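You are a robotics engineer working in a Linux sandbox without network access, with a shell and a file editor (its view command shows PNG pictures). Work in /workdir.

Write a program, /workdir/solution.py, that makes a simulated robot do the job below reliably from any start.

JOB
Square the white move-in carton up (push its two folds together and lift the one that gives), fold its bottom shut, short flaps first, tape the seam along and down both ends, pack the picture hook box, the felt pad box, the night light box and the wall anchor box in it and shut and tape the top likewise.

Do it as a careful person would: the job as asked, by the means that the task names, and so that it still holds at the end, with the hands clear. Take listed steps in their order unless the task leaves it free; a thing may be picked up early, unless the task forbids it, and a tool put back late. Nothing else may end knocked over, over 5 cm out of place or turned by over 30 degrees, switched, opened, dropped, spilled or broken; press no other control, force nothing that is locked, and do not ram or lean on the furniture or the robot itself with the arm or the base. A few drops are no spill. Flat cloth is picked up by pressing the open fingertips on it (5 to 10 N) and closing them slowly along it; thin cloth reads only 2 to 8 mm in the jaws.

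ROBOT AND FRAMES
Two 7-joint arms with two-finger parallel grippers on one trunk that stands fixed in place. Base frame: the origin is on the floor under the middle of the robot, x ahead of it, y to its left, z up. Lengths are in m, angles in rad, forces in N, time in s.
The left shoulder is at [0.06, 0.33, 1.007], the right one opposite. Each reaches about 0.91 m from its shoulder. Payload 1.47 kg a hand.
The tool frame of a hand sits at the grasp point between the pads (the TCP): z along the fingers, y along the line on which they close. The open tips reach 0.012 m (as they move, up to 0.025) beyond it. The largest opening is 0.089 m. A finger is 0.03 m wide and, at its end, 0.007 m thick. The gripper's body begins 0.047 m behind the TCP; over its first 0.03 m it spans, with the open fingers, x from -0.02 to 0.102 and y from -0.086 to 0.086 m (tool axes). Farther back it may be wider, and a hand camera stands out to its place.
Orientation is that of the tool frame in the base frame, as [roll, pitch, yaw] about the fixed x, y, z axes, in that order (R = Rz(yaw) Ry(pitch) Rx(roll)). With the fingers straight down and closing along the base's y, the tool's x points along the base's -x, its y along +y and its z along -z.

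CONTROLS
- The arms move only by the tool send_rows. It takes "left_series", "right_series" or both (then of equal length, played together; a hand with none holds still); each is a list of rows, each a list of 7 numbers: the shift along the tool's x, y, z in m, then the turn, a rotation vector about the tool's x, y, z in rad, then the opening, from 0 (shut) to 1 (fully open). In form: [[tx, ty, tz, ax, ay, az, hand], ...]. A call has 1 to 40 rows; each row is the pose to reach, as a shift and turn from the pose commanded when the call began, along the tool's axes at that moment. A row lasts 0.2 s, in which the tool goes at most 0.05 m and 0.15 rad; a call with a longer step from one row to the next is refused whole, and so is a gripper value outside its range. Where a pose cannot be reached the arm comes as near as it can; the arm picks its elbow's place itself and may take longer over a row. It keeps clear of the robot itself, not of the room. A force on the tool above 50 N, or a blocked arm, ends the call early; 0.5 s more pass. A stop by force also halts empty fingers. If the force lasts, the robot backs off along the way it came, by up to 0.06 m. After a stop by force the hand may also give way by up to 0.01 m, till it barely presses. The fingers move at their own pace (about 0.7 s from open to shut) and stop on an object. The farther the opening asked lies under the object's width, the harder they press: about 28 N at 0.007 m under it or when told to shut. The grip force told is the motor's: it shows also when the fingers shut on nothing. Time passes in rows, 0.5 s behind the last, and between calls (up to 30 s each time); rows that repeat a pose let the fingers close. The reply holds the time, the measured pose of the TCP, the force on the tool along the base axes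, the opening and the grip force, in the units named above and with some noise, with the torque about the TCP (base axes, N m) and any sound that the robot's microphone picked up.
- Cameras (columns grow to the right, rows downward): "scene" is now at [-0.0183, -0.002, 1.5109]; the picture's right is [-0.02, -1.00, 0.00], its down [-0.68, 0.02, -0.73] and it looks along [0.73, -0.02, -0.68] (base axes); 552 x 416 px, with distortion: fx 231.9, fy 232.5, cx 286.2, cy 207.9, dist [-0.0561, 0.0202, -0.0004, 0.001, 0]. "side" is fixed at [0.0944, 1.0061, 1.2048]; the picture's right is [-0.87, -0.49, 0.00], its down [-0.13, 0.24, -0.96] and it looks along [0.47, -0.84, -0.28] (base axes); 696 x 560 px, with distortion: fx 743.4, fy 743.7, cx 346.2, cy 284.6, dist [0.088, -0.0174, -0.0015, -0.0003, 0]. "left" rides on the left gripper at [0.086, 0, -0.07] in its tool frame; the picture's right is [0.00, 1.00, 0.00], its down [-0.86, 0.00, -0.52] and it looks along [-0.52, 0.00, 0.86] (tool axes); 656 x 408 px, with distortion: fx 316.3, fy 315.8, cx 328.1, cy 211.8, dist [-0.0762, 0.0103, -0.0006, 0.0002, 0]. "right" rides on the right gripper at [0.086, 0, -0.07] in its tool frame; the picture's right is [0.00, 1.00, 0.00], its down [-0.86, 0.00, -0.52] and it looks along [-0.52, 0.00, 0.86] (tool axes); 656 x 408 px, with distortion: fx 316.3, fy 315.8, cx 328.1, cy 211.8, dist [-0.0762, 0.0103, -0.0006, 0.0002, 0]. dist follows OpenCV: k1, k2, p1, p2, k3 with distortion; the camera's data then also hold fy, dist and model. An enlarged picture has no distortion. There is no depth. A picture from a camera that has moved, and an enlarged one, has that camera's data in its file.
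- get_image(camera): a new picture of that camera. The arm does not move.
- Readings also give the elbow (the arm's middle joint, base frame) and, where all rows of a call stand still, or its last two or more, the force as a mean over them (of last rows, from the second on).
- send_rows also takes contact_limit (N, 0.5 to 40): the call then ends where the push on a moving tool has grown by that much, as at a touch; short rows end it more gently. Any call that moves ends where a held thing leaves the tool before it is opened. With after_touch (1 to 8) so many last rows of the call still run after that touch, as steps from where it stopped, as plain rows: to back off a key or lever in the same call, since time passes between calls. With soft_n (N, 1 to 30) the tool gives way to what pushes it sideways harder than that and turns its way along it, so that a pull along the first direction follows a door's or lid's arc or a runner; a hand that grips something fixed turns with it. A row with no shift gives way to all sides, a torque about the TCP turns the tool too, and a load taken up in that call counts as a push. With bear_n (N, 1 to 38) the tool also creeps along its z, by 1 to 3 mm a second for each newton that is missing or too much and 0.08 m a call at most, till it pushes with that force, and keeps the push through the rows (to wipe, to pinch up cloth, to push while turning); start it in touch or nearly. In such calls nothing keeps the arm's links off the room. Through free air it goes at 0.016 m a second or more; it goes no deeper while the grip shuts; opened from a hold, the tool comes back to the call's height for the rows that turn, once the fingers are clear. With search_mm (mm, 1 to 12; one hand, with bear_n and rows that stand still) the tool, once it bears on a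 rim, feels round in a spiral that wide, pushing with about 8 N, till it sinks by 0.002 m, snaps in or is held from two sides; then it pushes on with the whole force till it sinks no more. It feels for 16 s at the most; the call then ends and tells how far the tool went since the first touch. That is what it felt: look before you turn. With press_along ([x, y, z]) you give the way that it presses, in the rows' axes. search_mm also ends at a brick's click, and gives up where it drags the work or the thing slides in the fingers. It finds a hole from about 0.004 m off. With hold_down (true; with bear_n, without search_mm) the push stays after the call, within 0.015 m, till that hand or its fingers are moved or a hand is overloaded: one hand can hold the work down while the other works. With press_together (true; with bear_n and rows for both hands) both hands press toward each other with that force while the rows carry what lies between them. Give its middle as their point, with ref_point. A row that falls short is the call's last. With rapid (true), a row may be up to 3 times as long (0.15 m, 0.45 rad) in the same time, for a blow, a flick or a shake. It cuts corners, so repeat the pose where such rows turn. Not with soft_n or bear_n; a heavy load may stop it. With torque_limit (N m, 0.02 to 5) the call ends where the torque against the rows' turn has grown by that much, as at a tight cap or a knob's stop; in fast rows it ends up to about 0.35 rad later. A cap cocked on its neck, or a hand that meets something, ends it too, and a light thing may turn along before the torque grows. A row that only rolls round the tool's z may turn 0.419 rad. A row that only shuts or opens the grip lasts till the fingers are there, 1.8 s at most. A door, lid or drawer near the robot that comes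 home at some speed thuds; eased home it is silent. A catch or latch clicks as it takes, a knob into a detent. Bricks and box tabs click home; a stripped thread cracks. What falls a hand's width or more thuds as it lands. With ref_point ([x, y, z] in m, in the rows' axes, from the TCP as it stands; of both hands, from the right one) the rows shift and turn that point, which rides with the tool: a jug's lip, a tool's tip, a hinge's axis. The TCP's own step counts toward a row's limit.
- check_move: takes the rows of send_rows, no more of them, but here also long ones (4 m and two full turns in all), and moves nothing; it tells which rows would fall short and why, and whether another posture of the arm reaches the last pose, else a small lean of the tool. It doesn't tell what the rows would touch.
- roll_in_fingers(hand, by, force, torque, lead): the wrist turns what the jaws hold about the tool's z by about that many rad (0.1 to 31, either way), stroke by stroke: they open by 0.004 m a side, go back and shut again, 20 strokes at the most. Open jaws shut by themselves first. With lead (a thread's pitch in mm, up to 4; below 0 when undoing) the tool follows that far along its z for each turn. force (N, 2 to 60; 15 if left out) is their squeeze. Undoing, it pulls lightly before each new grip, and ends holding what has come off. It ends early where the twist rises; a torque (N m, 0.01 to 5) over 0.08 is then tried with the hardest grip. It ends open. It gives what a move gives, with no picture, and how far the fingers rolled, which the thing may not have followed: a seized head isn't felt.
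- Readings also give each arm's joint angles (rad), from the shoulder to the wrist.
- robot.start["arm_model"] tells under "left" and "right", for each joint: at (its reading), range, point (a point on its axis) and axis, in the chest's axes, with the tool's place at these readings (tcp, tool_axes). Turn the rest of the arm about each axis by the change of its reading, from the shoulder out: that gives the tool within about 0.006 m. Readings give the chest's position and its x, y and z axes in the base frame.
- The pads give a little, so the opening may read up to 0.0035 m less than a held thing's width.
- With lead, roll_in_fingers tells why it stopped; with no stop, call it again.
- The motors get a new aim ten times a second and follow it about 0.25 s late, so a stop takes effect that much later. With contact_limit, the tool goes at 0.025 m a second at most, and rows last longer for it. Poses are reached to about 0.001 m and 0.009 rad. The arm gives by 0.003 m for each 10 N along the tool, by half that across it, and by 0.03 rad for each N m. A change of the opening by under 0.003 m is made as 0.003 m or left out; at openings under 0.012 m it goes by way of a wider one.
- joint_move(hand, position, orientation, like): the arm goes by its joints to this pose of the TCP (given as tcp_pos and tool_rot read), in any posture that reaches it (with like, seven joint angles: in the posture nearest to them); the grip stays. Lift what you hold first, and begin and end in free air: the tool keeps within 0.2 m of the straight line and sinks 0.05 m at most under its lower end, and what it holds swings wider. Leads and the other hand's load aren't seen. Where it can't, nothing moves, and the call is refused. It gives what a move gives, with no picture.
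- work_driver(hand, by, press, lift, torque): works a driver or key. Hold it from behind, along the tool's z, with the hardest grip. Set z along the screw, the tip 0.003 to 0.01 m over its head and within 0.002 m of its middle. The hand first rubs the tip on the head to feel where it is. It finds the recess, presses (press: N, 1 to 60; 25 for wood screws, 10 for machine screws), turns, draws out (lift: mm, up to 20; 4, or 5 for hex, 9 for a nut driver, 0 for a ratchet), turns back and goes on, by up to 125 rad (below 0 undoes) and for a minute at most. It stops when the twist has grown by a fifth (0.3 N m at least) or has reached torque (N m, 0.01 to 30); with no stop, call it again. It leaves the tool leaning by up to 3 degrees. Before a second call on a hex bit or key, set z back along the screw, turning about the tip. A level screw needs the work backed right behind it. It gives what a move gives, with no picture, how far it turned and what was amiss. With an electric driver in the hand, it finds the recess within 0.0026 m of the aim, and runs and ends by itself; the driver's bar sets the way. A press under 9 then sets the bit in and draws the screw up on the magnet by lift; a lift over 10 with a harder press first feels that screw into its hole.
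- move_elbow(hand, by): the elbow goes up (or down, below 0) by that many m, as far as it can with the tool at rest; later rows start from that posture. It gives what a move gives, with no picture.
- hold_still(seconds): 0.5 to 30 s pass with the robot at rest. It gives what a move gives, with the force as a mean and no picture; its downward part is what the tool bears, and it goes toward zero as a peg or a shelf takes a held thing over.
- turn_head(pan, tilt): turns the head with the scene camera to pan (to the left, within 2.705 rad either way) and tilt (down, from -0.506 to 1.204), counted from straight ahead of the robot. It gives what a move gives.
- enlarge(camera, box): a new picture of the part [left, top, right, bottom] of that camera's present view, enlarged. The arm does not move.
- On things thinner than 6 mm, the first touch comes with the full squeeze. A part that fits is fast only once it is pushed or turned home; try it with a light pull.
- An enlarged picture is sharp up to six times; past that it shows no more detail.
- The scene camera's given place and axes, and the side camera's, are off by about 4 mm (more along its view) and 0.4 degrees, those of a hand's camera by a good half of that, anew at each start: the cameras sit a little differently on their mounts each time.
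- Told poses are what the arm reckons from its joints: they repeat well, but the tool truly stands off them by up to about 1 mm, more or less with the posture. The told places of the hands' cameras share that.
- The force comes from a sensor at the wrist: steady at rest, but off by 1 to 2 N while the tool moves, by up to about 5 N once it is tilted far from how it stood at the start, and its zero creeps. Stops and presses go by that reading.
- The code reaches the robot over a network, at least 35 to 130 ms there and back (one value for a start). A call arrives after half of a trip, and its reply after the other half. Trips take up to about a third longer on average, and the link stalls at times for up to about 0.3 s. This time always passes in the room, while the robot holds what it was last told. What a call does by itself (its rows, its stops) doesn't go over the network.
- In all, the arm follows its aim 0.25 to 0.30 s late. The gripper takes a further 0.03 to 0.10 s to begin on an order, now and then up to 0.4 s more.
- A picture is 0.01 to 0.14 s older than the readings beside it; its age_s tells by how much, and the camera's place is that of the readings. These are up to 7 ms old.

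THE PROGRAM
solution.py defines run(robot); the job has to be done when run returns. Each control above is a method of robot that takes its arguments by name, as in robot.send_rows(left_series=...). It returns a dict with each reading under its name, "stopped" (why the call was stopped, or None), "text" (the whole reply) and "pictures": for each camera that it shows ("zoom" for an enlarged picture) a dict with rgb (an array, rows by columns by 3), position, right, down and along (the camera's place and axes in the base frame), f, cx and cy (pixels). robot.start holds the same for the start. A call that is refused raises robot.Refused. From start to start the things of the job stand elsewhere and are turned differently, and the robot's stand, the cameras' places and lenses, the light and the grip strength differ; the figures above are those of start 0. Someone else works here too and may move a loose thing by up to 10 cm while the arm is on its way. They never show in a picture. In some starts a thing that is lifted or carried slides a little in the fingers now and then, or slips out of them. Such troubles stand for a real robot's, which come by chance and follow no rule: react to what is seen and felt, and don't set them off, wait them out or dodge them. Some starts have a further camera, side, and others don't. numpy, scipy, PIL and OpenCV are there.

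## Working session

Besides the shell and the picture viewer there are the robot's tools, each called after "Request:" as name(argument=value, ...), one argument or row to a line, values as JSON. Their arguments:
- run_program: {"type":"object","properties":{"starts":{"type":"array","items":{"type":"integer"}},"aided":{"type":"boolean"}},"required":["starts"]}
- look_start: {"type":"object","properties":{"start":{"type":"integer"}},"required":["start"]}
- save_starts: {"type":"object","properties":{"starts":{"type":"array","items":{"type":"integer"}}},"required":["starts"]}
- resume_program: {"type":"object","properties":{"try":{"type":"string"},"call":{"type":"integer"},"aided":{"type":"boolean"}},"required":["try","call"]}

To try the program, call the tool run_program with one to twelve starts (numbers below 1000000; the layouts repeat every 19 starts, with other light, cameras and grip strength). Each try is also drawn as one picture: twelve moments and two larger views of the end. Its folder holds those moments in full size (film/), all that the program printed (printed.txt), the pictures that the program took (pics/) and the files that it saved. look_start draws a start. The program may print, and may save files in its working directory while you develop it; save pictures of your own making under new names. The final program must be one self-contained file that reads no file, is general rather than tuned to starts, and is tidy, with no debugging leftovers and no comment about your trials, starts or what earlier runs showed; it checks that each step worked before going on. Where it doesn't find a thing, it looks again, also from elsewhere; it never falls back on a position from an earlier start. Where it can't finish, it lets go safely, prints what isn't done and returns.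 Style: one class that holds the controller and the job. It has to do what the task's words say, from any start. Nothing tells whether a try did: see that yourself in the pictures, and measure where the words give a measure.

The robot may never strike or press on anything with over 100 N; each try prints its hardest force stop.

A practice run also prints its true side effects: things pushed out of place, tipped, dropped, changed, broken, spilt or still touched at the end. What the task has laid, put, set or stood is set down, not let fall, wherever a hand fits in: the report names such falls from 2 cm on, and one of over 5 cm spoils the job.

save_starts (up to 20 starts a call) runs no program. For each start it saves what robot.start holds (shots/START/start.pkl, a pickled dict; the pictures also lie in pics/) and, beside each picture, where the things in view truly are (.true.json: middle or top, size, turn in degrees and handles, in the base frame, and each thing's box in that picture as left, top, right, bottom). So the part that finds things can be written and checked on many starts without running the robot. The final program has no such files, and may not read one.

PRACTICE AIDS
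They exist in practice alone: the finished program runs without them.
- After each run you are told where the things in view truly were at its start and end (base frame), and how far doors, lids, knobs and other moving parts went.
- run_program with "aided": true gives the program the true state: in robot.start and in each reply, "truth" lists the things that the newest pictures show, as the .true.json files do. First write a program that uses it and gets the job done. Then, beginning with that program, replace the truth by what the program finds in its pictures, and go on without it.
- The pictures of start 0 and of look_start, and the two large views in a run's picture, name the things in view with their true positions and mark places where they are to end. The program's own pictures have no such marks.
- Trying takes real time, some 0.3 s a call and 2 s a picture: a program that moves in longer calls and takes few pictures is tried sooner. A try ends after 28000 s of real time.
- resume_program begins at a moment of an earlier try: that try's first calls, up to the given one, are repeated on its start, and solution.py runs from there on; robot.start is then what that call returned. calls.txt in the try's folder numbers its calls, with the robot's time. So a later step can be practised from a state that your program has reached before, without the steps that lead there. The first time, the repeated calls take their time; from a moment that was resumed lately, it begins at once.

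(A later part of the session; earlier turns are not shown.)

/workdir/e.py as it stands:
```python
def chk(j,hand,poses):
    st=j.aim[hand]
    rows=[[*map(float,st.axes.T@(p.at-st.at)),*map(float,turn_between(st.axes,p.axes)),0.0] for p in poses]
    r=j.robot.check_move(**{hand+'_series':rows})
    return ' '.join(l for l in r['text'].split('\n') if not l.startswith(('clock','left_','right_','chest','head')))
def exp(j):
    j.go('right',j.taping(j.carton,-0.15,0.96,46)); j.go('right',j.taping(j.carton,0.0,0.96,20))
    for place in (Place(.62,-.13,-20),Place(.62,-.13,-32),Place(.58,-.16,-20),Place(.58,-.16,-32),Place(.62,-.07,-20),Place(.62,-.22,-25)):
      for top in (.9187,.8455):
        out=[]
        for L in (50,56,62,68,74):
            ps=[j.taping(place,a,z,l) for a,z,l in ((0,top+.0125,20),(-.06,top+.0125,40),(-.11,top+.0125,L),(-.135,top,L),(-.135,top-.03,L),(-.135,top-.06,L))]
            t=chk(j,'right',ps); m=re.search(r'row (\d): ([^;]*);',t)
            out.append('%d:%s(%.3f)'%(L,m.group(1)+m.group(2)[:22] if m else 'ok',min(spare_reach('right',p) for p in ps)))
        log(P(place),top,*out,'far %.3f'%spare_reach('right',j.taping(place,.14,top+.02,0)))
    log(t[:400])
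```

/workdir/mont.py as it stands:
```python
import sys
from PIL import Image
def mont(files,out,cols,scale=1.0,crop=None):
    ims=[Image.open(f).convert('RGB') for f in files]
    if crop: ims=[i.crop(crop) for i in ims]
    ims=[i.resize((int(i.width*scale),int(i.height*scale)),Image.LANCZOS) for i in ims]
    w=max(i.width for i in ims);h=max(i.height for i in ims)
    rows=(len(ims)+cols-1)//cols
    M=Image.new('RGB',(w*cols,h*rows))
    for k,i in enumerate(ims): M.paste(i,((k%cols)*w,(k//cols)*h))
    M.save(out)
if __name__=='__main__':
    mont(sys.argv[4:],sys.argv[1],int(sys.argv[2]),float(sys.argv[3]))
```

```bash
cd /workdir; ls; wc -l src/*; cat build.sh; cat steps.txt; cat src/a_head.py
```

```text
__pycache__
a.sh
build.sh
cam.py
e.py
exp1.py
ih.py
kin.py
l.sh
lib.py
lib0.py
m.sh
mont.py
p.sh
pics
plan.py
runs
shots
solution.py
src
start0
steps.txt
summ.py
t.py
v
  384 src/a_head.py
  164 src/b_ctrl.py
  190 src/c_see.py
  630 src/d_job.py
   87 src/z_dev.py
 1455 total
#!/bin/bash
# build.sh                       -> final solution.py
# build.sh STATE step step ...   -> dev solution.py (STATE = - or run:name)
cd /workdir
if [ $# = 0 ]; then cat src/[a-y]_*.py > solution.py; else
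  st=$1; shift
  [ "$st" = - ] && st="" || st=$(ls /workdir/runs/${st%%:*}*/state_*${st##*:}*.pkl | head -1)
  cat src/[a-z]_*.py e.py > solution.py
  python3 - "$st" "$@" >> solution.py <<'PY'
import sys
print('STATE=%r\nSTEPS=%r'%(sys.argv[1],sys.argv[2:]))
PY
  [ -n "$st" ] && grep -h "=== $(basename $st .pkl | cut -c7-)" $(dirname $st)/log.txt
fi
python3 -m py_compile solution.py
survey make_room square_up stand_up swing_round j.fold_short_flaps(ON_FLAPS) j.crease_short_flaps(156,10) j.fold_long_flaps(ON_FLAPS) take_gun j.find_carton(ON_FLAPS) j.lay_tape(ON_FLAPS) j.put_gun_back(.9187) turn_upright
"""Square up a flat carton, tape its bottom, pack four small boxes and tape its top."""
import math
import re
from collections import namedtuple

import cv2
import numpy as np
from scipy.spatial.transform import Rotation

HANDS = ("left", "right")
SIDES = {"left": 1, "right": -1}
UP = np.array([0.0, 0.0, 1.0])
AHEAD = np.array([1.0, 0.0, 0.0])
TABLE = 0.74

# The carton: walls between their creases, card and flaps.
LENGTH, WIDTH, HEIGHT, CARD, FLAP = 0.22, 0.15, 0.102, 0.0035, 0.075
SHORT_HINGE = HEIGHT / 2 - 0.004          # above the walls' middle
FLAT = (LENGTH + WIDTH, HEIGHT + 2 * FLAP)
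FLAT_TOP = TABLE + 0.008
ON_FLAPS = TABLE + FLAP + HEIGHT / 2      # height of the walls' middle, bottom up
ON_END = TABLE + (LENGTH + CARD) / 2      # the same, standing on an end
UPRIGHT = TABLE + (HEIGHT + CARD) / 2     # the same, standing on its bottom

# The boxes in packing order, with the colours of their lids. They go into two stacks across the seam.
Box = namedtuple("Box", "name length width height label stripe")
BOXES = (
    Box("picture hook box", 0.082, 0.052, 0.034, "yellow", "black"),
    Box("felt pad box", 0.084, 0.048, 0.028, "green", "white"),
    Box("night light box", 0.078, 0.056, 0.038, "azure", "yellow"),
    Box("wall anchor box", 0.080, 0.050, 0.033, "red", "white"),
)
BOARD = TABLE + 0.009                     # what they lie on at first
FLOOR = TABLE + 0.009                     # of the upright carton
STACKS = ((0.032, 26), (-0.043, 0))       # near edge along the seam, and the lean that clears the end wall
BOX_PITCH = 20                            # of the fingers, which keeps the camera above the carton's rim

# The tape gun lying on its side; x runs from the middle of its roll toward its tip.
GUN_GRIP = np.array([-0.083, -0.0255, TABLE + 0.036])
GUN_PITCH = 20                            # of the fingers, whose pads then cover more of the handle
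GUN_RIM = np.array([0.106, -0.064, TABLE + 0.001])   # what it leans on when it is tilted
ROLLER = np.array([0.108, -0.0595, TABLE + 0.030])
ROLLER_RADIUS = 0.0125
ROLL_LEVER = 0.062                        # from the pads to the part of the roll that the hand camera sees
TAPE_END = 0.066                          # how far the tape goes down an end wall
NEAR_LEAN = 63                            # of the gun at the near wall, which it then meets almost end on

OPEN = 0.089
FAST, EASY, SLOW = 0.04, 0.012, 0.004     # metres a row
SHOULDERS = {"left": np.array([0.06, 0.33, 1.007]), "right": np.array([0.06, -0.33, 1.007])}
PARKED = {"left": np.array([0.30, 0.47, 1.08]), "right": np.array([0.30, -0.56, 1.08])}
LEAST_TWIST = {"left": -225.0, "right": -170.0}

MAP_CORNER, MAP_CELL, MAP_SHAPE = np.array([0.25, -0.9]), 0.004, (220, 380)

Pose = namedtuple("Pose", "at axes gap", defaults=(None,))
Place = namedtuple("Place", "x y yaw")
Shape = namedtuple("Shape", "base rise flaps", defaults=((),))


class Trouble(Exception):
    """A step has not worked."""


class Moved(Trouble):
    """A thing is no longer where it was seen."""


class OutOfReach(Trouble):
    """An arm has fallen short of its pose."""


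def sin(degrees):
    return math.sin(math.radians(degrees))


def cos(degrees):
    return math.cos(math.radians(degrees))


def wrap(degrees, period=360.0):
    return (degrees + period / 2) % period - period / 2


def unit(vector):
    return np.asarray(vector, float) / np.linalg.norm(vector)


def heading(degrees):
    return np.array([cos(degrees), sin(degrees), 0.0])


def bearing(vector):
    return math.degrees(math.atan2(vector[1], vector[0]))


def point(place, along=0.0, across=0.0, z=0.0):
    """A point given in the frame of a thing on the table; z is its height above the floor."""
    c, s = cos(place.yaw), sin(place.yaw)
    return np.array([place.x + along * c - across * s, place.y + along * s + across * c, z])


def between(start, end, share):
    return Place(*(a + (b - a) * share for a, b in zip(start, end)))


def apart(one, other):
    return math.hypot(one.x - other.x, one.y - other.y)


def frame(z, x):
    """Tool axes with the fingers along z and the camera toward x."""
    z = unit(z)
    x = unit(x - z * (x @ z))
    y = np.array([z[1] * x[2] - z[2] * x[1], z[2] * x[0] - z[0] * x[2], z[0] * x[1] - z[1] * x[0]])
    return np.column_stack([x, y, z])


def leaning(toward, degrees, camera):
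    """Tool axes with the fingers down and the wrist leaning toward a direction."""
    return frame(-UP * cos(degrees) - toward * sin(degrees), camera)


def finger_reach(gap):
    """How far the fingertips stand beyond the TCP at this opening."""
    return math.sqrt(0.055 ** 2 - (gap / 2 - 0.009) ** 2) - 0.0298


def tips_at(at, axes, gap=0.0):
    """The pose that has the middle between the fingertips at this point."""
    return Pose(at - axes[:, 2] * finger_reach(gap), axes, gap)


def touching(at, normal, axes, gap=0.0):
    """The pose whose fingertips just touch the face that has this point and normal."""
    depth = 0.014 * abs(axes[:, 0] @ normal) + (gap / 2 + 0.007) * abs(axes[:, 1] @ normal)
    return tips_at(at + normal * depth, axes, gap)


def shifted(pose, by):
    return pose._replace(at=pose.at + by)


def joined(outer, inner):
    """A pose that is given in the frame of another, in the frame that holds that one."""
    return Pose(outer.at + outer.axes @ inner.at, outer.axes @ inner.axes, inner.gap)


def inverse(pose):
    return Pose(-pose.axes.T @ pose.at, pose.axes.T, pose.gap)


def lying_pose(place, z=0.0):
    return Pose(point(place, z=z), frame(UP, heading(place.yaw)))


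def swing_twist(axes):
    """Split tool axes into the tilt from straight down and the camera's heading."""
    z = axes[:, 2]
    level = math.hypot(z[0], z[1])
    swing = np.array([z[1], -z[0], 0.0]) * (math.atan2(level, -z[2]) / max(level, 1e-9))
    return swing, bearing(Rotation.from_rotvec(-swing).apply(axes[:, 0]))


def from_swing_twist(swing, twist):
    return Rotation.from_rotvec(swing).as_matrix() @ frame(-UP, heading(twist))


def turn_between(one, other):
    return Rotation.from_matrix(one.T @ other).as_rotvec()


def spare_reach(hand, pose):
    """How far the wrist stays inside the range of its arm, neither stretched nor folded."""
    z = pose.axes[:, 2]
    offset = pose.at - 0.247 * z - SHOULDERS[hand]
    axial = offset @ z
    span = np.hypot(axial, np.sqrt(np.maximum((offset ** 2).sum(-1) - axial ** 2, 0.0)) - 0.076)
    return np.minimum(0.645 - span, span - 0.125)


def within_reach(hand, pose):
    """A pose in free air, drawn toward the shoulder as far as the arm needs."""
    back = unit((SHOULDERS[hand] - pose.at) * [1, 1, 0])
    for distance in np.arange(0.0, 0.2, 0.005):
        if spare_reach(hand, shifted(pose, back * distance)) > 0.012:
            return shifted(pose, back * distance)
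    return pose


def project(picture, points):
    """Pixels (column, row) of points in the base frame."""
    offset = np.asarray(points, float) - np.asarray(picture["position"])
    depth = np.maximum(offset @ np.asarray(picture["along"]), 1e-3)
    x = np.clip(offset @ np.asarray(picture["right"]) / depth, -2.0, 2.0)
    y = np.clip(offset @ np.asarray(picture["down"]) / depth, -2.0, 2.0)
    if picture.get("dist") is not None:
        k1, k2, p1, p2, k3 = picture["dist"]
        r = x * x + y * y
        bulge = 1 + r * (k1 + r * (k2 + r * k3))
        x, y = (x * bulge + 2 * p1 * x * y + p2 * (r + 2 * x * x),
                y * bulge + 2 * p2 * x * y + p1 * (r + 2 * y * y))
    return np.stack([picture["cx"] + picture["f"] * x,
                     picture["cy"] + (picture.get("fy") or picture["f"]) * y], -1)


def sample(image, pixels, border=cv2.BORDER_REPLICATE):
    pixels = np.atleast_2d(pixels).astype(np.float32)
    grid = pixels if pixels.ndim == 3 else pixels[None]
    values = cv2.remap(image, grid[..., 0], grid[..., 1], cv2.INTER_LINEAR, borderMode=border)
    return values if pixels.ndim == 3 else values[0]


def placed(place, points):
    """Points of a thing's own frame in the base frame."""
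    c, s = cos(place.yaw), sin(place.yaw)
    return np.asarray(points) @ np.array([[c, s, 0], [-s, c, 0], [0, 0, 1]]) + [place.x, place.y, 0]


def local(place, points):
    """Points of the base frame along and across a thing."""
    offset = points - point(place)
    return offset @ heading(place.yaw), offset @ heading(place.yaw + 90)


def lattice(xs, ys, z):
    x, y = np.meshgrid(xs, ys, indexing="ij")
    return np.stack([x, y, np.full_like(x, z)], -1)


def patch(back, front, right, left):
    """Points that fill a rectangle in a thing's own frame."""
    along, across = (np.linspace(a, b, 2 + int((b - a) / 0.03)) for a, b in ((back, front), (right, left)))
    return lattice(along, across, 0.0).reshape(-1, 3)


def plan_view(picture, z):
    """The picture as a map of the level plane at height z; black where it is not seen."""
    xs, ys = (MAP_CORNER[i] + MAP_CELL * np.arange(MAP_SHAPE[i]) for i in range(2))
    return sample(picture["rgb"], project(picture, lattice(xs, ys, z)), cv2.BORDER_CONSTANT)


def colours(rgb):
    """Masks of the colours that tell the things apart."""
    r, g, b = np.moveaxis(np.log(rgb.astype(np.float32) + 8), -1, 0)
    seen = rgb.max(-1) > 0
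    return {
        "blue": (b - r > 0.22) & (b - g > 0.05),
        "azure": (b - r > 0.65) & (b - g > 0.25),
        "white": (abs(b - r) < 0.22) & (abs(g - r) < 0.15) & (g > math.log(105)),
        "red": (r - g > 0.6) & (g - b < 0.25),
        "orange": (r - b > 0.75) & (g - b > 0.3) & (r - g > 0.28),
        "yellow": (g - b > 0.6) & (r - g < 0.28),
        "green": (g - r > 0.22) & (g - b > 0.1),
        "black": seen & (rgb.max(-1) < 75),
        "seen": seen,
    }


def best_match(layers, stencil, radius, yaws):
    """Place and score of the best match of a stencil, which gives one weight map a layer."""
    cells = np.arange(-round(radius / MAP_CELL), round(radius / MAP_CELL) + 1) * MAP_CELL
    x, y = np.meshgrid(cells, cells, indexing="ij")
    best = (-np.inf, None)
    for yaw in yaws:
        weights = stencil(x * cos(yaw) + y * sin(yaw), y * cos(yaw) - x * sin(yaw))
        score = sum(cv2.filter2D(layer.astype(np.float32), -1, np.float32(weight / weight.sum()),
                                 borderType=cv2.BORDER_CONSTANT)
                    for layer, weight in zip(layers, weights)) / len(layers)
        cell = np.unravel_index(score.argmax(), score.shape)
        if score[cell] > best[0]:
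            best = (float(score[cell]), Place(*(MAP_CORNER + MAP_CELL * np.array(cell)), float(yaw)))
    return best[1], best[0]


def outline(corners, closed=True):
    corners = [np.asarray(corner, float) for corner in corners]
    return list(zip(corners, corners[1:] + corners[:1] * closed))


def rectangle(length, width, z):
    return outline([(a * length / 2, b * width / 2, z) for a, b in ((1, 1), (-1, 1), (-1, -1), (1, -1))])


def circle(radius, z):
    return outline([heading(angle) * radius + UP * z for angle in range(0, 360, 15)])


FLAT_EDGES = rectangle(*FLAT, FLAT_TOP)
ROLL_EDGES = circle(0.054, TABLE + 0.055) + circle(0.0365, TABLE + 0.055)
GUN_EDGES = ROLL_EDGES + [
    (np.array([-0.185, side, z]), np.array([-0.065, side, z])) for side, z in ((-0.0375, TABLE + 0.04), (-0.0135, TABLE + 0.02))]
GUN_HOLD = Pose(GUN_GRIP, leaning(-AHEAD, GUN_PITCH, AHEAD), 0.0)
GUN_PADS = Pose(GUN_GRIP, frame(heading(90), AHEAD))


def block(length, width, height, foot=TABLE):
    return Shape(np.array([corner for corner, _ in rectangle(length, width, foot)]), UP * height)


def tube(angle):
    """The carton on its side with its end walls raised by this angle, in the frame of the flat."""
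    fold = np.array([-FLAT[0] / 2, -FLAT[1] / 2, TABLE + CARD / 2])
    wall = np.array([WIDTH * cos(angle), 0.0, WIDTH * sin(angle) + CARD])
    return Shape(fold + [0 * AHEAD, LENGTH * AHEAD, LENGTH * AHEAD + wall, wall], np.array([0.0, FLAT[1], 0.0]))


def standing(middle, angles=(None,) * 4, shear=0):
    """The carton with its walls' middle at this height and those upper flaps that have an angle.

    The angles are those of the left, the near, the right and the far flap; inward counts up.
    """
    base, rise, _ = block(LENGTH + CARD, WIDTH + CARD, middle + HEIGHT / 2 - TABLE)
    base[:, 0] += base[:, 1] * sin(shear)
    flaps = [(a, b, FLAP * (UP * cos(angle) - unit((a + b) * [1, 1, 0]) * sin(angle)))
             for (a, b), angle in zip(outline(base + rise), angles) if angle is not None]
    return Shape(base, rise, flaps)


def seen_edges(picture, place, shape):
    """The edges of those faces of a prism that look toward the camera, and the outlines of its flaps."""
    def keyed(lines):
        return {tuple(np.round(a + b, 4)): (a, b) for a, b in lines}

    base, rise, flaps = shape
    eye = np.array([*local(place, np.asarray(picture["position"])), picture["position"][2]])
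    edges = {}
    for face in [base, base + rise] + [np.array([a, b, b + rise, a + rise]) for a, b in outline(base)]:
        normal = unit(np.cross(face[1] - face[0], face[2] - face[1]))
        normal *= np.sign(normal @ (face.mean(0) - base.mean(0) - rise / 2))
        if normal @ unit(eye - face.mean(0)) > 0.08:
            edges.update(keyed(outline(face)))
    for a, b, flap in flaps:
        edges.pop(*keyed([(a, b)]), None)
        edges.update(keyed(outline([a, a + flap, b + flap, b], closed=False)))
    return list(edges.values())


def fit_edges(picture, edges, guess, shift, turn):
    """Slide and turn a thing's edges onto those in the picture: its place and the share that is seen."""
    points, directions = [], []
    spacing = sum(np.linalg.norm(b - a) for a, b in edges) / 130
    for a, b in edges:
        count = max(1, round(np.linalg.norm(b - a) / spacing))
        points += [a + (b - a) * (i + 0.5) / count for i in range(count)]
        directions += [unit(b - a)] * count
    points, directions = np.array(points), np.array(directions)
    size = np.sqrt((points[:, :2] ** 2).sum(1).mean())
    metres = np.linalg.norm(placed(guess, points.mean(0)) - picture["position"]) / picture["f"]
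    image = np.log(picture["rgb"].astype(np.float32) + 25)

    def contrast(view, place, offsets, across):
        pixels = project(picture, placed(place, points)[None] + offsets[:, None])
        tangent = project(picture, placed(place, points + 0.001 * directions)) - project(picture, placed(place, points))
        normal = tangent[:, ::-1] * [1, -1] * across / (np.linalg.norm(tangent, axis=1, keepdims=True) + 1e-9)
        jump = np.linalg.norm(sample(view, pixels + normal) - sample(view, pixels - normal), axis=-1)
        return jump / (jump + 0.25)

    step = max(min(shift / 5, size / 22), 0.8 * metres)
    leads = [guess]
    while True:
        across = max(1.2, step / metres)
        view = cv2.GaussianBlur(image, (0, 0), 0.6 * across)
        span = np.arange(-round(shift / step), round(shift / step) + 1) * step
        offsets = lattice(span, span, 0.0).reshape(-1, 3)
        yaw_step = math.degrees(step / size)
        found = []
        for lead in leads:
            trials = []
            for k in range(-round(turn / yaw_step), round(turn / yaw_step) + 1):
                trial = lead._replace(yaw=lead.yaw + k * yaw_step)
                scores = contrast(view, trial, offsets, across).mean(1)
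                trials += [(scores[i], Place(trial.x + offsets[i, 0], trial.y + offsets[i, 1], trial.yaw))
                           for i in np.argsort(scores)[-12:]]
            found += trials
        leads = []
        for _, place in sorted(found, reverse=True):
            if len(leads) < 4 and all(apart(place, other) + size * abs(math.radians(place.yaw - other.yaw))
                                      > 2.5 * step for other in leads):
                leads.append(place)
        if step < 0.6 * metres:
            seen = contrast(view, leads[0], np.zeros((1, 3)), 1.5) > 0.25
            return leads[0], float(seen.mean())
        shift, turn, step = step, yaw_step * (turn > 0), step / 2
```

```bash
cd /workdir; cat src/b_ctrl.py; cat src/z_dev.py
```

```text
class CartonJob:
    """The two arms, the cameras and the steps of the job."""

    def __init__(self, robot):
        self.robot = robot
        self.reply = robot.start
        self.aim = {hand: self.pose(hand) for hand in HANDS}
        self.zero = {hand: np.zeros(3) for hand in HANDS}
        self.held = {hand: None for hand in HANDS}
        self.sounds = ""
        self.sight_error = np.zeros(3)
        self.overview = self.clearance = self.table_edge = None
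        self.carton = self.flaps = self.bottom_near = self.gun = self.gun_home = self.first_roll = None
        self.gun_hold = GUN_HOLD

    # Moving the arms

    def call(self, control, **arguments):
        reply = getattr(self.robot, control)(**arguments)
        if "left_tcp_pos" in reply:
            self.reply = reply
        self.sounds += " ".join(line for line in reply["text"].splitlines() if line.startswith("heard"))
        return reply

    def pose(self, hand):
        axes = Rotation.from_euler("xyz", self.reply[f"{hand}_tool_rot"]).as_matrix()
        return Pose(np.array(self.reply[f"{hand}_tcp_pos"]), axes, self.reply[f"{hand}_width"])

    def tare(self, *hands):
        for hand in hands:
            self.zero[hand] = np.array(self.reply[f"{hand}_ft_force"])

    def force(self, hand):
        """The force that the hand exerts, counted from its last taring."""
        return self.zero[hand] - self.reply[f"{hand}_ft_force"]

    def wait(self, seconds):
        self.call("hold_still", seconds=seconds)

    def rows(self, paths, speed, turn):
        """Cut the hands' paths into rows that are played together."""
        rows, last = [], {hand: self.aim[hand] for hand in paths}
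        for poses in zip(*paths.values()):
            goal = {hand: pose._replace(gap=last[hand].gap) if pose.gap is None else pose
                    for hand, pose in zip(paths, poses)}
            turns = {hand: turn_between(last[hand].axes, goal[hand].axes) for hand in paths}
            count = math.ceil(max(max(np.linalg.norm(goal[hand].at - last[hand].at) / speed,
                                      np.linalg.norm(turns[hand]) / turn, 1.0) for hand in paths))
            for share in np.arange(1, count + 1) / count:
                rows.append({hand: Pose(last[hand].at + (goal[hand].at - last[hand].at) * share,
                                        last[hand].axes @ Rotation.from_rotvec(turns[hand] * share).as_matrix(),
                                        goal[hand].gap) for hand in paths})
            last = goal
        return rows

    def send(self, rows, **options):
        """One call of send_rows; returns why it ended early, if it did."""
        series = {}
        for hand in rows[0]:
            start = self.aim[hand]
            series[f"{hand}_series"] = [
                [*map(float, start.axes.T @ (row[hand].at - start.at)),
                 *map(float, turn_between(start.axes, row[hand].axes)),
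                 float(np.clip(row[hand].gap / OPEN, 0.0, 1.0))] for row in rows]
        reply = self.call("send_rows", **series, **options)
        self.aim.update(rows[-1])
        reason = reply["stopped"] or next((line for line in reply["text"].splitlines() if "out of reach" in line), None)
        if reason:
            for hand in HANDS if reply["stopped"] else rows[0]:
                self.aim[hand] = self.pose(hand)._replace(gap=self.aim[hand].gap)
        return reason

    def move(self, paths, speed=FAST, turn=0.12):
        """Take each hand of paths through its poses, all in step."""
        rows, shortfalls = self.rows(paths, speed, turn), 0
        while rows:
            batch = rows[:min(40, int(2.8 / turn))]
            reason = self.send(batch)
            if not reason:
                rows = rows[len(batch):]
                continue
            done = int(re.search(r"row (\d+)", reason + " row 1").group(1))
            if "out of reach" in reason:
                shortfalls += 1
                if shortfalls > 8 or any(np.linalg.norm(self.aim[hand].at - goal.at) > 0.012
                                         or np.linalg.norm(turn_between(self.aim[hand].axes, goal.axes)) > 0.06
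                                         for hand, goal in batch[done - 1].items()):
                    raise OutOfReach(reason)
            elif "left the tool" in reason and not any(self.held[hand] and f"({hand} hand)" in reason for hand in HANDS):
                done = min(done, len(rows) - 1)
            else:
                raise Trouble(reason)
            rows = self.rows({hand: [row[hand] for row in rows[done:]] for hand in paths}, speed * 1.01, turn * 1.01)

    def go(self, hand, *poses, speed=FAST, turn=0.12):
        self.move({hand: poses}, speed, turn)

    def nudge(self, hand, by, speed=EASY):
        self.go(hand, shifted(self.aim[hand], by), speed=speed)

    def grip(self, hand, gap):
        """Open or shut the jaws where they are; returns the opening reached."""
        self.go(hand, self.aim[hand]._replace(gap=gap))
        return self.pose(hand).gap

    def touch(self, hand, by, newtons=2.0):
        """Move until the hand meets something; returns whether it did."""
        rows = self.rows({hand: [shifted(self.aim[hand], by)]}, 0.002, 0.1)[:40]
        return bool(self.send(rows, contact_limit=newtons))

    def press(self, hand, direction, newtons, limit, give=0.0008):
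        """Push on by short steps until the force is reached, leaving the other hand's hold alone."""
        gone = 0.0
        for _ in range(20):
            missing = newtons - self.force(hand) @ direction
            if abs(missing) < 0.2 * newtons:
                return
            step = float(np.clip(missing * give, -0.006, 0.006))
            gone += step
            if gone > limit:
                break
            self.nudge(hand, direction * step, SLOW)
        raise Trouble(f"the {hand} hand finds nothing firm to press on")

    def way(self, hand, goal, height):
        """A way through free air, no lower than height, that keeps the wrist within its turn."""
        start = self.aim[hand]
        (swing, twist), (goal_swing, goal_twist) = swing_twist(start.axes), swing_twist(goal.axes)
        wound = bearing(start.at - SHOULDERS[hand]) + SIDES[hand] * math.degrees(self.reply[f"{hand}_joint angles"][6])
        twist = wound + wrap(twist - wound)
        goal_twist = LEAST_TWIST[hand] + (goal_twist - LEAST_TWIST[hand]) % 360
        begin, end = (pose.at + UP * max(0.0, height - pose.at[2]) for pose in (start, goal))
        poses = [within_reach(hand, Pose(begin + (end - begin) * share,
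                                         from_swing_twist(swing + (goal_swing - swing) * share,
                                                          twist + (goal_twist - twist) * share), goal.gap))
                 for share in np.linspace(0, 1, 7)]
        return [poses[0]._replace(gap=start.gap)] + poses[1:] + [within_reach(hand, goal)]

    def travel(self, goals, height):
        """Take hands through free air to their goals; an arm that gets stuck goes by its joints."""
        try:
            self.move({hand: self.way(hand, goal, height) for hand, goal in goals.items()})
        except OutOfReach:
            for hand, goal in goals.items():
                above = self.way(hand, goal, height)[-2]
                try:
                    self.call("joint_move", hand=hand, position=above.at.tolist(), like=self.posture(hand, above),
                              orientation=Rotation.from_matrix(above.axes).as_euler("xyz").tolist())
                except self.robot.Refused as refusal:
                    raise Trouble(f"the {hand} arm finds no way: {refusal}") from refusal
                self.aim[hand] = self.pose(hand)._replace(gap=self.aim[hand].gap)
                self.go(hand, above, within_reach(hand, goal))

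    @staticmethod
    def posture(hand, pose):
        """Joint angles with the elbow up and the wrist unwound, near this pose."""
        azimuth = bearing(pose.at - SHOULDERS[hand])
        twist = wrap(swing_twist(pose.axes)[1] - azimuth)
        return [-SIDES[hand] * math.radians(azimuth), 0.0, 0.0, 1.8, 0.0, 1.3, SIDES[hand] * math.radians(twist)]

    def park(self, *hands, height=1.06):
        self.travel({hand: Pose(PARKED[hand], frame(-UP, AHEAD)) for hand in hands}, height)


import pickle, json, time, traceback, os
from PIL import Image
np.set_printoptions(precision=4, suppress=True, linewidth=220)
LOG = open('log.txt', 'w')
def log(*a): print(*a, file=LOG, flush=True)
def P(p): return '(%.4f,%.4f,%.1f)' % tuple(p) if p is not None else None
_fit = fit_edges
FITS = []
def fit_edges(picture, edges, guess, shift, turn):
    t = time.time(); r = _fit(picture, edges, guess, shift, turn)
    im = np.ascontiguousarray(picture['rgb']).copy()
    for a, b in edges:
        for k in np.linspace(0, 1, max(2, int(np.linalg.norm(b - a) / 0.008))):
            u = project(picture, placed(r[0], a + (b - a) * k)); cv2.circle(im, (int(u[0] * 16), int(u[1] * 16)), 14, (255, 0, 255), -1, cv2.LINE_AA, 4)
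    FITS.append(1); Image.fromarray(im).save('fit_%03d.png' % len(FITS))
    log('  fit', len(FITS), P(guess), '->', P(r[0]), 'seen %.2f' % r[1], '%.1fs' % (time.time() - t))
    return r
class Dev(CartonJob):
    def __init__(s, robot):
        s.lastf = {h: 0 for h in HANDS}; s.n = 0; s.T = {}; s.said = {}
        super().__init__(robot); s.truth(robot.start)
    def truth(s, r):
        s.cur = {t['name'].replace('white move-in carton', 'C').strip(): t for t in r.get('truth') or []}
        s.T.update(s.cur)
    def state(s):
        o = []
        for n, t in sorted(s.cur.items()):
            if 'now' in t:
                if n.endswith(('back wall', 'right wall')): continue
                k = ''.join(w[0] if w != 'back' else 'k' for w in n.split()[1:]); v = '%d' % round(t['now'])
            elif 'gun' in n and s.held['right']:
                p = s.pose('right'); A = np.diag([1, -1, -1]) @ GUN_HOLD.axes @ p.axes.T; c = A @ (np.array(t['centre']) - p.at); h = A @ (np.array(t['centre']) - t['handles'][0])
                k = 'inhand'; v = '%d,%d,%d/%d' % (*np.round(c * 500) * 2, round(math.degrees(math.atan2(h[2], h[0]))))
            elif 'centre' in t: k = n.split()[-2 if 'box' in n else -1][:4]; v = '%s/%d/%d' % (','.join('%.3f' % x for x in t['centre']), t.get('yaw', 0), t.get('tilt', 0))
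            else: continue
            if s.said.get(k, '0') != v: o.append(k + '=' + v); s.said[k] = v
        return ' '.join(o)
    def call(s, control, **a):
        r = super().call(control, **a); s.n += 1; s.truth(r)
        if 'left_tcp_pos' in r and control not in ('enlarge', 'get_image'):
            hs = [h for h in HANDS if h + '_series' in a or a.get('hand') == h or np.linalg.norm(s.force(h) - s.lastf[h]) > 2.5]
            for h in hs: s.lastf[h] = s.force(h)
            extra = [l[:150] for l in r['text'].split('\n') if not l.startswith(('clock', 'left_', 'right_', 'chest', 'head', 'left joints', 'right joints', 'stops so far'))]
            extra = ['TOUCH' if 'as much as was asked' in e else e for e in extra]
            if control == 'joint_move': extra.append('JOINTMOVE')
            log(s.n, *['%s%s F%s%s' % (h[0].upper(), ','.join('%.3f' % x for x in r[h + '_tcp_pos']), ','.join('%.1f' % x for x in s.force(h)), ' w%.4f' % r[h + '_width'] if r[h + '_finger_force'] > 3 and r[h + '_width'] > 0.001 else '') for h in hs], *extra, '|', s.state())
        else:
            st = s.state()
            if st: log(s.n, control, '|', st)
        return r
    def note(s, *a): log('  note', *a)
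    def best_spot(s, wish, yaws, zones, foot, poses, swept=None):
        r = super().best_spot(wish, yaws, zones, foot, poses, swept)
        log('  spot', P(wish), '->', P(r), 'room %.3f foot %.3f reach' % (s.room(placed(r, zones)[None])[0], placed(r, foot)[:, 0].min() - s.table_edge), np.round([spare_reach(h, p) for h, p in poses(r)], 3))
        im = np.repeat(np.clip(128 + s.clearance * 1500, 0, 255).astype(np.uint8)[..., None], 3, 2); im[s.clearance < 0] = (200, 0, 0)
        for q in ((placed(r, zones)[:, :2] - MAP_CORNER) / MAP_CELL).astype(int): im[q[0], q[1]] = (0, 0, 255)
        im[int((s.table_edge - MAP_CORNER[0]) / MAP_CELL)] = (0, 255, 0)
        Image.fromarray(im[::-1, ::-1]).save('spot_%03d.png' % s.n)
        return r
    def save(s, name):
        d = {k: v for k, v in s.__dict__.items() if k != 'robot'}
        pickle.dump(json.loads('{}') or freeze(d), open('state_%s.pkl' % name, 'wb')); log('=== %s call %d t=%.0f carton %s' % (name, s.n, s.reply['clock'], P(s.carton)), *[h[0].upper() + ','.join('%.1f' % q for q in s.reply[h + '_joint angles']) for h in HANDS])
    def load(s, path):
        s.__dict__.update(thaw(pickle.load(open(path, 'rb')))); s.reply = dict(s.reply, **{k: v for k, v in s.robot.start.items() if k.startswith(('left_', 'right_'))}); s.said = {}; s.gun_hold = s.gun_hold if s.held['right'] else GUN_HOLD
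    def snap(s, at, radius=0.25): s.look_at(np.array(at, float), radius)
def freeze(o):
    if isinstance(o, (Pose, Place)): return {'__nt': type(o).__name__, 'v': [freeze(x) for x in o]}
    if isinstance(o, dict): return {k: freeze(v) for k, v in o.items()}
    if isinstance(o, (list, tuple)): return type(o)(freeze(x) for x in o)
    return o
def thaw(o):
    if isinstance(o, dict): return globals()[o['__nt']](*[thaw(x) for x in o['v']]) if '__nt' in o else {k: thaw(v) for k, v in o.items()}
    if isinstance(o, (list, tuple)): return type(o)(thaw(x) for x in o)
    return o
def run(robot):
    j = Dev(robot)
    if STATE: j.load(STATE)
    try:
        for i, step in enumerate(STEPS):
            j.save('%d_%s' % (i, step.split('(')[0].replace('j.', '')))
            exec(step if '(' in step else 'j.%s()' % step, dict(globals(), j=j))
        j.save('end')
    except Exception:
        log(*[l.strip()[-70:] for l in traceback.format_exc().split('\n')[1:] if 'File' in l][2:], traceback.format_exc().split('\n')[-2]); j.save('fail')
        if j.carton: j.snap(point(j.carton, z=0.85), 0.35)
```

```bash
cd /workdir; cat src/c_see.py; cat l.sh a.sh p.sh; cat e.py
```

```text
    # Looking

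    def picture(self, control, **arguments):
        picture = dict(next(iter(self.call(control, **arguments)["pictures"].values())))
        if arguments["camera"] == "scene":
            picture["position"] = np.asarray(picture["position"]) + self.sight_error
        return picture

    def look_around(self):
        self.overview = self.picture("get_image", camera="scene")
        return self.overview

    def look_at(self, spot, radius):
        """An enlarged picture of the scene camera."""
        rows, columns = self.overview["rgb"].shape[:2]
        half = self.overview["f"] * radius / ((spot - self.overview["position"]) @ self.overview["along"])
        half = np.minimum([half, half * rows / columns], [columns / 2, rows / 2])
        middle = np.clip(project(self.overview, spot), half, [columns, rows] - half)
        return self.picture("enlarge", camera="scene", box=[int(v) for v in (*(middle - half), *(middle + half))])

    def views(self, hand, spot):
        """Pictures of the table: from the head, and then from a hand held over it."""
        yield self.look_around()
        self.park(*HANDS)
        yield self.look_around()
        self.travel({hand: Pose(np.array([0.45, spot[1], 1.1]), leaning(-AHEAD, 45, AHEAD), OPEN)}, 1.06)
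        picture = self.picture("get_image", camera=hand)
        self.park(hand)
        yield picture

    def find_flat(self):
        """The flat carton; its yaw points from the fold that stays down to the fold that lifts."""
        def stencil(along, across):
            outside = np.maximum(abs(along) - FLAT[0] / 2, abs(across) - FLAT[1] / 2)
            return outside < 0, (outside >= 0) & (outside < 0.02)

        for view in self.views("right", SHOULDERS["right"]):
            masks = colours(plan_view(view, FLAT_TOP))
            rough, score = best_match([masks["white"], masks["blue"]], stencil, 0.26, range(-180, 0, 4))
            if score < 0.7:
                continue
            picture = self.look_at(point(rough, z=FLAT_TOP), 0.32)
            flat, seen = fit_edges(picture, FLAT_EDGES, rough, 0.02, 5)
            if seen < 0.6:
                continue
            grey = picture["rgb"].mean(-1).astype(np.float32)
            slots = []
            for side in (-1, 1):
                strip = lattice(side * (LENGTH - WIDTH) / 2 + np.linspace(-0.008, 0.008, 17),
                                np.r_[-0.115:-0.06:0.005, 0.065:0.12:0.005], FLAT_TOP)
                shade = np.median(sample(grey, project(picture, placed(flat, strip))), axis=1)
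                slots.append(shade.min() / shade.max())
            return flat if slots[0] < slots[1] else flat._replace(yaw=flat.yaw + 180)
        raise Trouble("the flat carton is not to be seen")

    def fit_flat(self, guess):
        """The flat carton where it should be, or else wherever it has got to."""
        picture = self.look_at(point(guess, z=FLAT_TOP), 0.32)
        flat, seen = fit_edges(picture, FLAT_EDGES, guess, 0.025, 6)
        return flat if seen > 0.6 else self.find_flat()

    def find_shape(self, guess, shapes):
        """Which of these shapes the carton has, and its place: near the guess, or wherever it has got to."""
        for shift, turn in ((0.02, 8), (0.12, 24)):
            middle = placed(guess, np.mean([shape.base.mean(0) + shape.rise / 2 for shape in shapes.values()], axis=0))
            picture = self.look_at(middle, 0.24 + shift)
            fits = {name: fit_edges(picture, seen_edges(picture, guess, shape), guess, shift, turn)
                    for name, shape in shapes.items()}
            name = max(fits, key=lambda key: fits[key][1])
            if fits[name][1] > 0.6:
                return name, fits[name][0]
        raise Trouble("the carton does not stand as it should")

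    def find_carton(self, middle, flaps=((None,) * 4,), shears=(0,)):
        """Look where the standing carton is now; its upper flaps stand at one of these sets of angles."""
        shapes = {(angles, shear): standing(middle, angles, shear) for angles in flaps for shear in shears}
        (self.flaps, _), self.carton = self.find_shape(self.carton, shapes)
        return self.carton

    def find_open_tube(self):
        return self.find_carton(ON_FLAPS, [(0, 0, 0, 0)], (-12, -8, -4, 0, 4, 8, 12))

    def find_spread_carton(self, short=0):
        return self.find_carton(UPRIGHT, [(left, short, right, short) for left in (-5, -20) for right in (-35, -50, -65)])

    def find_box(self, box):
        """A box by the colours of its lid, wherever it lies."""
        def stencil(along, across):
            outside = np.maximum(abs(along) - box.length / 2, abs(across) - box.width / 2)
            stripe = across > 0.27 * box.width
            return (outside < 0) & ~stripe, (outside < 0) & stripe, (outside > 0.004) & (outside < 0.016)

        def match(picture):
            masks = colours(plan_view(picture, BOARD + box.height))
            return best_match([masks[box.label], masks[box.stripe], ~masks[box.label]], stencil, 0.07, range(-180, 180, 6))

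        for view in self.views("left", PARKED["left"] / 2):
            picture = self.look_at(point(match(view)[0], z=BOARD + box.height), 0.15)
            rough, score = match(picture)
            place, seen = self.fit_box(picture, box, rough, 0.008)
            if score > 0.6 and seen > 0.5:
                return place
        raise Trouble(f"the {box.name} is not to be seen")

    @staticmethod
    def fit_box(picture, box, guess, shift):
        shapes = [block(box.length, box.width, box.height, foot) for foot in (BOARD, TABLE)]
        return max((fit_edges(picture, seen_edges(picture, guess, shape), guess, shift, 8) for shape in shapes),
                   key=lambda fit: fit[1])

    def find_gun(self):
        """The middle of the gun's roll, and the way that its tip points."""
        def stencil(along, across):
            radius = np.hypot(along, across)
            handle = (abs(along + 0.125) < 0.055) & (abs(across - GUN_GRIP[1]) < 0.012)
            return radius < 0.03, (radius > 0.038) & (radius < 0.052), handle

        for view in self.views("right", PARKED["right"]):
            masks = colours(plan_view(view, TABLE + 0.05))
            rough, score = best_match([masks["red"], masks["orange"], masks["red"]], stencil, 0.2, range(-180, 180, 6))
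            gun = self.fit_gun(rough) if score > 0.6 else None
            if gun:
                return gun
        raise Trouble("the tape gun is not to be seen")

    def fit_gun(self, guess):
        gun, seen = fit_edges(self.look_at(point(guess, -0.05, z=TABLE + 0.04), 0.2), GUN_EDGES, guess, 0.015, 8)
        return gun if seen > 0.55 else None

    def find_roll(self):
        """Where the hand camera sees the held gun's roll, in the plane of the pads."""
        seen_from = inverse(joined(joined(self.pose("right"), inverse(GUN_HOLD)), GUN_PADS))
        picture = self.picture("get_image", camera="right")
        picture.update({key: seen_from.axes @ picture[key] for key in ("right", "down", "along")},
                       position=seen_from.at + seen_from.axes @ picture["position"])
        edges = [(np.array(edge) - GUN_PADS.at) @ GUN_PADS.axes for edge in ROLL_EDGES if edge[0][0] < 0.0]
        roll, seen = fit_edges(picture, edges, Place(0.0, 0.0, 0.0), 0.018, 0)
        if seen < 0.5:
            raise Trouble("the tape gun hangs askew in the hand")
        return roll

    def check_hold(self):
        """Allow for how far the gun has slid and turned between the pads since it was taken."""
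        roll = self.find_roll()
        slip = Place(roll.x - self.first_roll.x, 0.0, math.degrees((roll.y - self.first_roll.y) / ROLL_LEVER))
        self.gun_hold = joined(joined(GUN_PADS, inverse(lying_pose(slip))), joined(inverse(GUN_PADS), GUN_HOLD))
        self.note('slip', P(slip))

    def map_table(self, flat=None):
        """Chart the table's front edge and how far each spot lies from anything but the flat carton."""
        cells = lattice(*(MAP_CORNER[i] + MAP_CELL * np.arange(MAP_SHAPE[i]) for i in range(2)), 0.0)
        view = plan_view(self.look_around(), TABLE)
        masks = colours(view)
        bare = masks["blue"] & ~masks["azure"]
        if flat:
            light = np.where(bare, view[..., 2], 0)[:, abs(cells[0, :, 1] + 0.15) < 0.4]
            rows = np.percentile(light, 70, axis=1)
            self.table_edge = cells[np.argmax(rows > 0.75 * np.median(light[light > 0])), 0, 0]
            along, across = local(flat, cells)
            bare |= (abs(along) < FLAT[0] / 2 + 0.014) & (abs(across) < FLAT[1] / 2 + 0.014)
        taken = ~bare & (cells[..., 0] > self.table_edge + 0.015)
        taken = cv2.morphologyEx(np.uint8(taken), cv2.MORPH_OPEN, np.ones((8, 8), np.uint8))
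        along, across = local(self.gun, cells)
        taken[np.hypot(along, across) < 0.056] = 1
        taken[(along > -0.19) & (along < 0.12) & (abs(across - GUN_GRIP[1]) < 0.015)] = 1
        self.clearance = MAP_CELL * (cv2.distanceTransform(1 - taken, cv2.DIST_L2, 5)
                                     - cv2.distanceTransform(taken, cv2.DIST_L2, 5))

    def room(self, points):
        """How far the nearest of each set of points stays from other things."""
        return sample(self.clearance, ((points[..., :2] - MAP_CORNER) / MAP_CELL)[..., ::-1]).min(-1)

    def best_spot(self, wish, yaws, zones, foot, poses, swept=None):
        """The place near wish with room in its zones, the table under its foot and its poses in reach."""
        grid = lattice(np.arange(0.42, 0.76, 0.01), np.arange(-0.6, 0.4, 0.01), 0.0).reshape(-1, 3)
        best = (-np.inf, wish)
        for yaw in yaws:
            origin = Place(0.0, 0.0, yaw)
            margins = [self.room(grid[:, None] + placed(origin, zones)),
                       grid[:, 0] + placed(origin, foot)[:, 0].min() - self.table_edge]
            margins += [spare_reach(hand, shifted(pose, grid)) for hand, pose in poses(origin)]
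            for share in (0.25, 0.5, 0.75) if swept is not None else ():
                passing = grid[:, None] * share + placed(between(wish, origin, share), swept)
                margins.append(self.room(passing) + 0.012)
            score = (np.minimum(np.min(margins, axis=0), 0.015) * 30 + np.minimum(margins, 0.03).sum(0)
                     - np.linalg.norm(grid - point(wish), axis=1) - 0.002 * abs(yaw - wish.yaw))
            if score.max() > best[0]:
                best = (score.max(), Place(*grid[score.argmax(), :2], yaw))
        return best[1]
#!/bin/bash
# l.sh [run-number] : log of a run (N= tail lines, G= grep, A=1 all lines, S=start regex)
d=$(ls -d /workdir/runs/${1:-}* | sort | tail -1); echo $d
sed -n "/${S:-.}/,\$p" $d/log.txt | grep -E "${G:-.}" | ( [ -n "$A" ] && cat || grep -vE '^[0-9]+ ([LR][-0-9.,]+ F-?[01]\.[0-9],-?[01]\.[0-9],-?[01]\.[0-9] )*\| $' ) | sed -E 's/stopped in row ([0-9]+) \((.).* hand\): the held thing left.*measured one/LEFT-TOOL \2/' | cut -c1-${W:-230} | tail -${N:-100}
#!/bin/bash
# a.sh [run-number] : l.sh for every start of a run
n=${1:-$(ls /workdir/runs | sort | tail -1 | cut -c1-3)}
for d in $(ls /workdir/runs | grep "^$n" | sort -V); do d2=/workdir/runs/$d; echo "## $d"
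sed -n "/${S:-.}/,\$p" $d2/log.txt | grep -E "${G:-.}" | ( [ -n "$A" ] && cat || grep -vE '^[0-9]+ ([LR][-0-9.,]+ F-?[01]\.[0-9],-?[01]\.[0-9],-?[01]\.[0-9] )*\| $' ) | sed -E 's/stopped in row ([0-9]+) \((.).* hand\): the held thing left.*measured one/LEFT-TOOL \2/' | cut -c1-${W:-230} | tail -${N:-100}; done
#!/bin/bash
# p.sh cols scale files-regex [run] : montage of pictures of the newest run -> v/a.png
d=$(ls -d /workdir/runs/${4:-}* | sort | tail -1)
f=$(ls $d/*.png $d/pics/*.png | grep -E "$3" | tail -${N:-12})
python3 /workdir/mont.py /workdir/v/a.png $1 $2 $f && echo $f | tr ' ' '\n' | xargs -n1 basename | tr '\n' ' '
def chk(j,hand,poses):
    st=j.aim[hand]
    rows=[[*map(float,st.axes.T@(p.at-st.at)),*map(float,turn_between(st.axes,p.axes)),0.0] for p in poses]
    r=j.robot.check_move(**{hand+'_series':rows})
    return ' '.join(l for l in r['text'].split('\n') if not l.startswith(('clock','left_','right_','chest','head')))
def exp(j):
    j.go('right',j.taping(j.carton,-0.15,0.96,46)); j.go('right',j.taping(j.carton,0.0,0.96,20))
    for place in (Place(.62,-.13,-20),Place(.62,-.13,-32),Place(.58,-.16,-20),Place(.58,-.16,-32),Place(.62,-.07,-20),Place(.62,-.22,-25)):
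      for top in (.9187,.8455):
        out=[]
        for L in (50,56,62,68,74):
            ps=[j.taping(place,a,z,l) for a,z,l in ((0,top+.0125,20),(-.06,top+.0125,40),(-.11,top+.0125,L),(-.135,top,L),(-.135,top-.03,L),(-.135,top-.06,L))]
            t=chk(j,'right',ps); m=re.search(r'row (\d): ([^;]*);',t)
            out.append('%d:%s(%.3f)'%(L,m.group(1)+m.group(2)[:22] if m else 'ok',min(spare_reach('right',p) for p in ps)))
        log(P(place),top,*out,'far %.3f'%spare_reach('right',j.taping(place,.14,top+.02,0)))
    log(t[:400])
```

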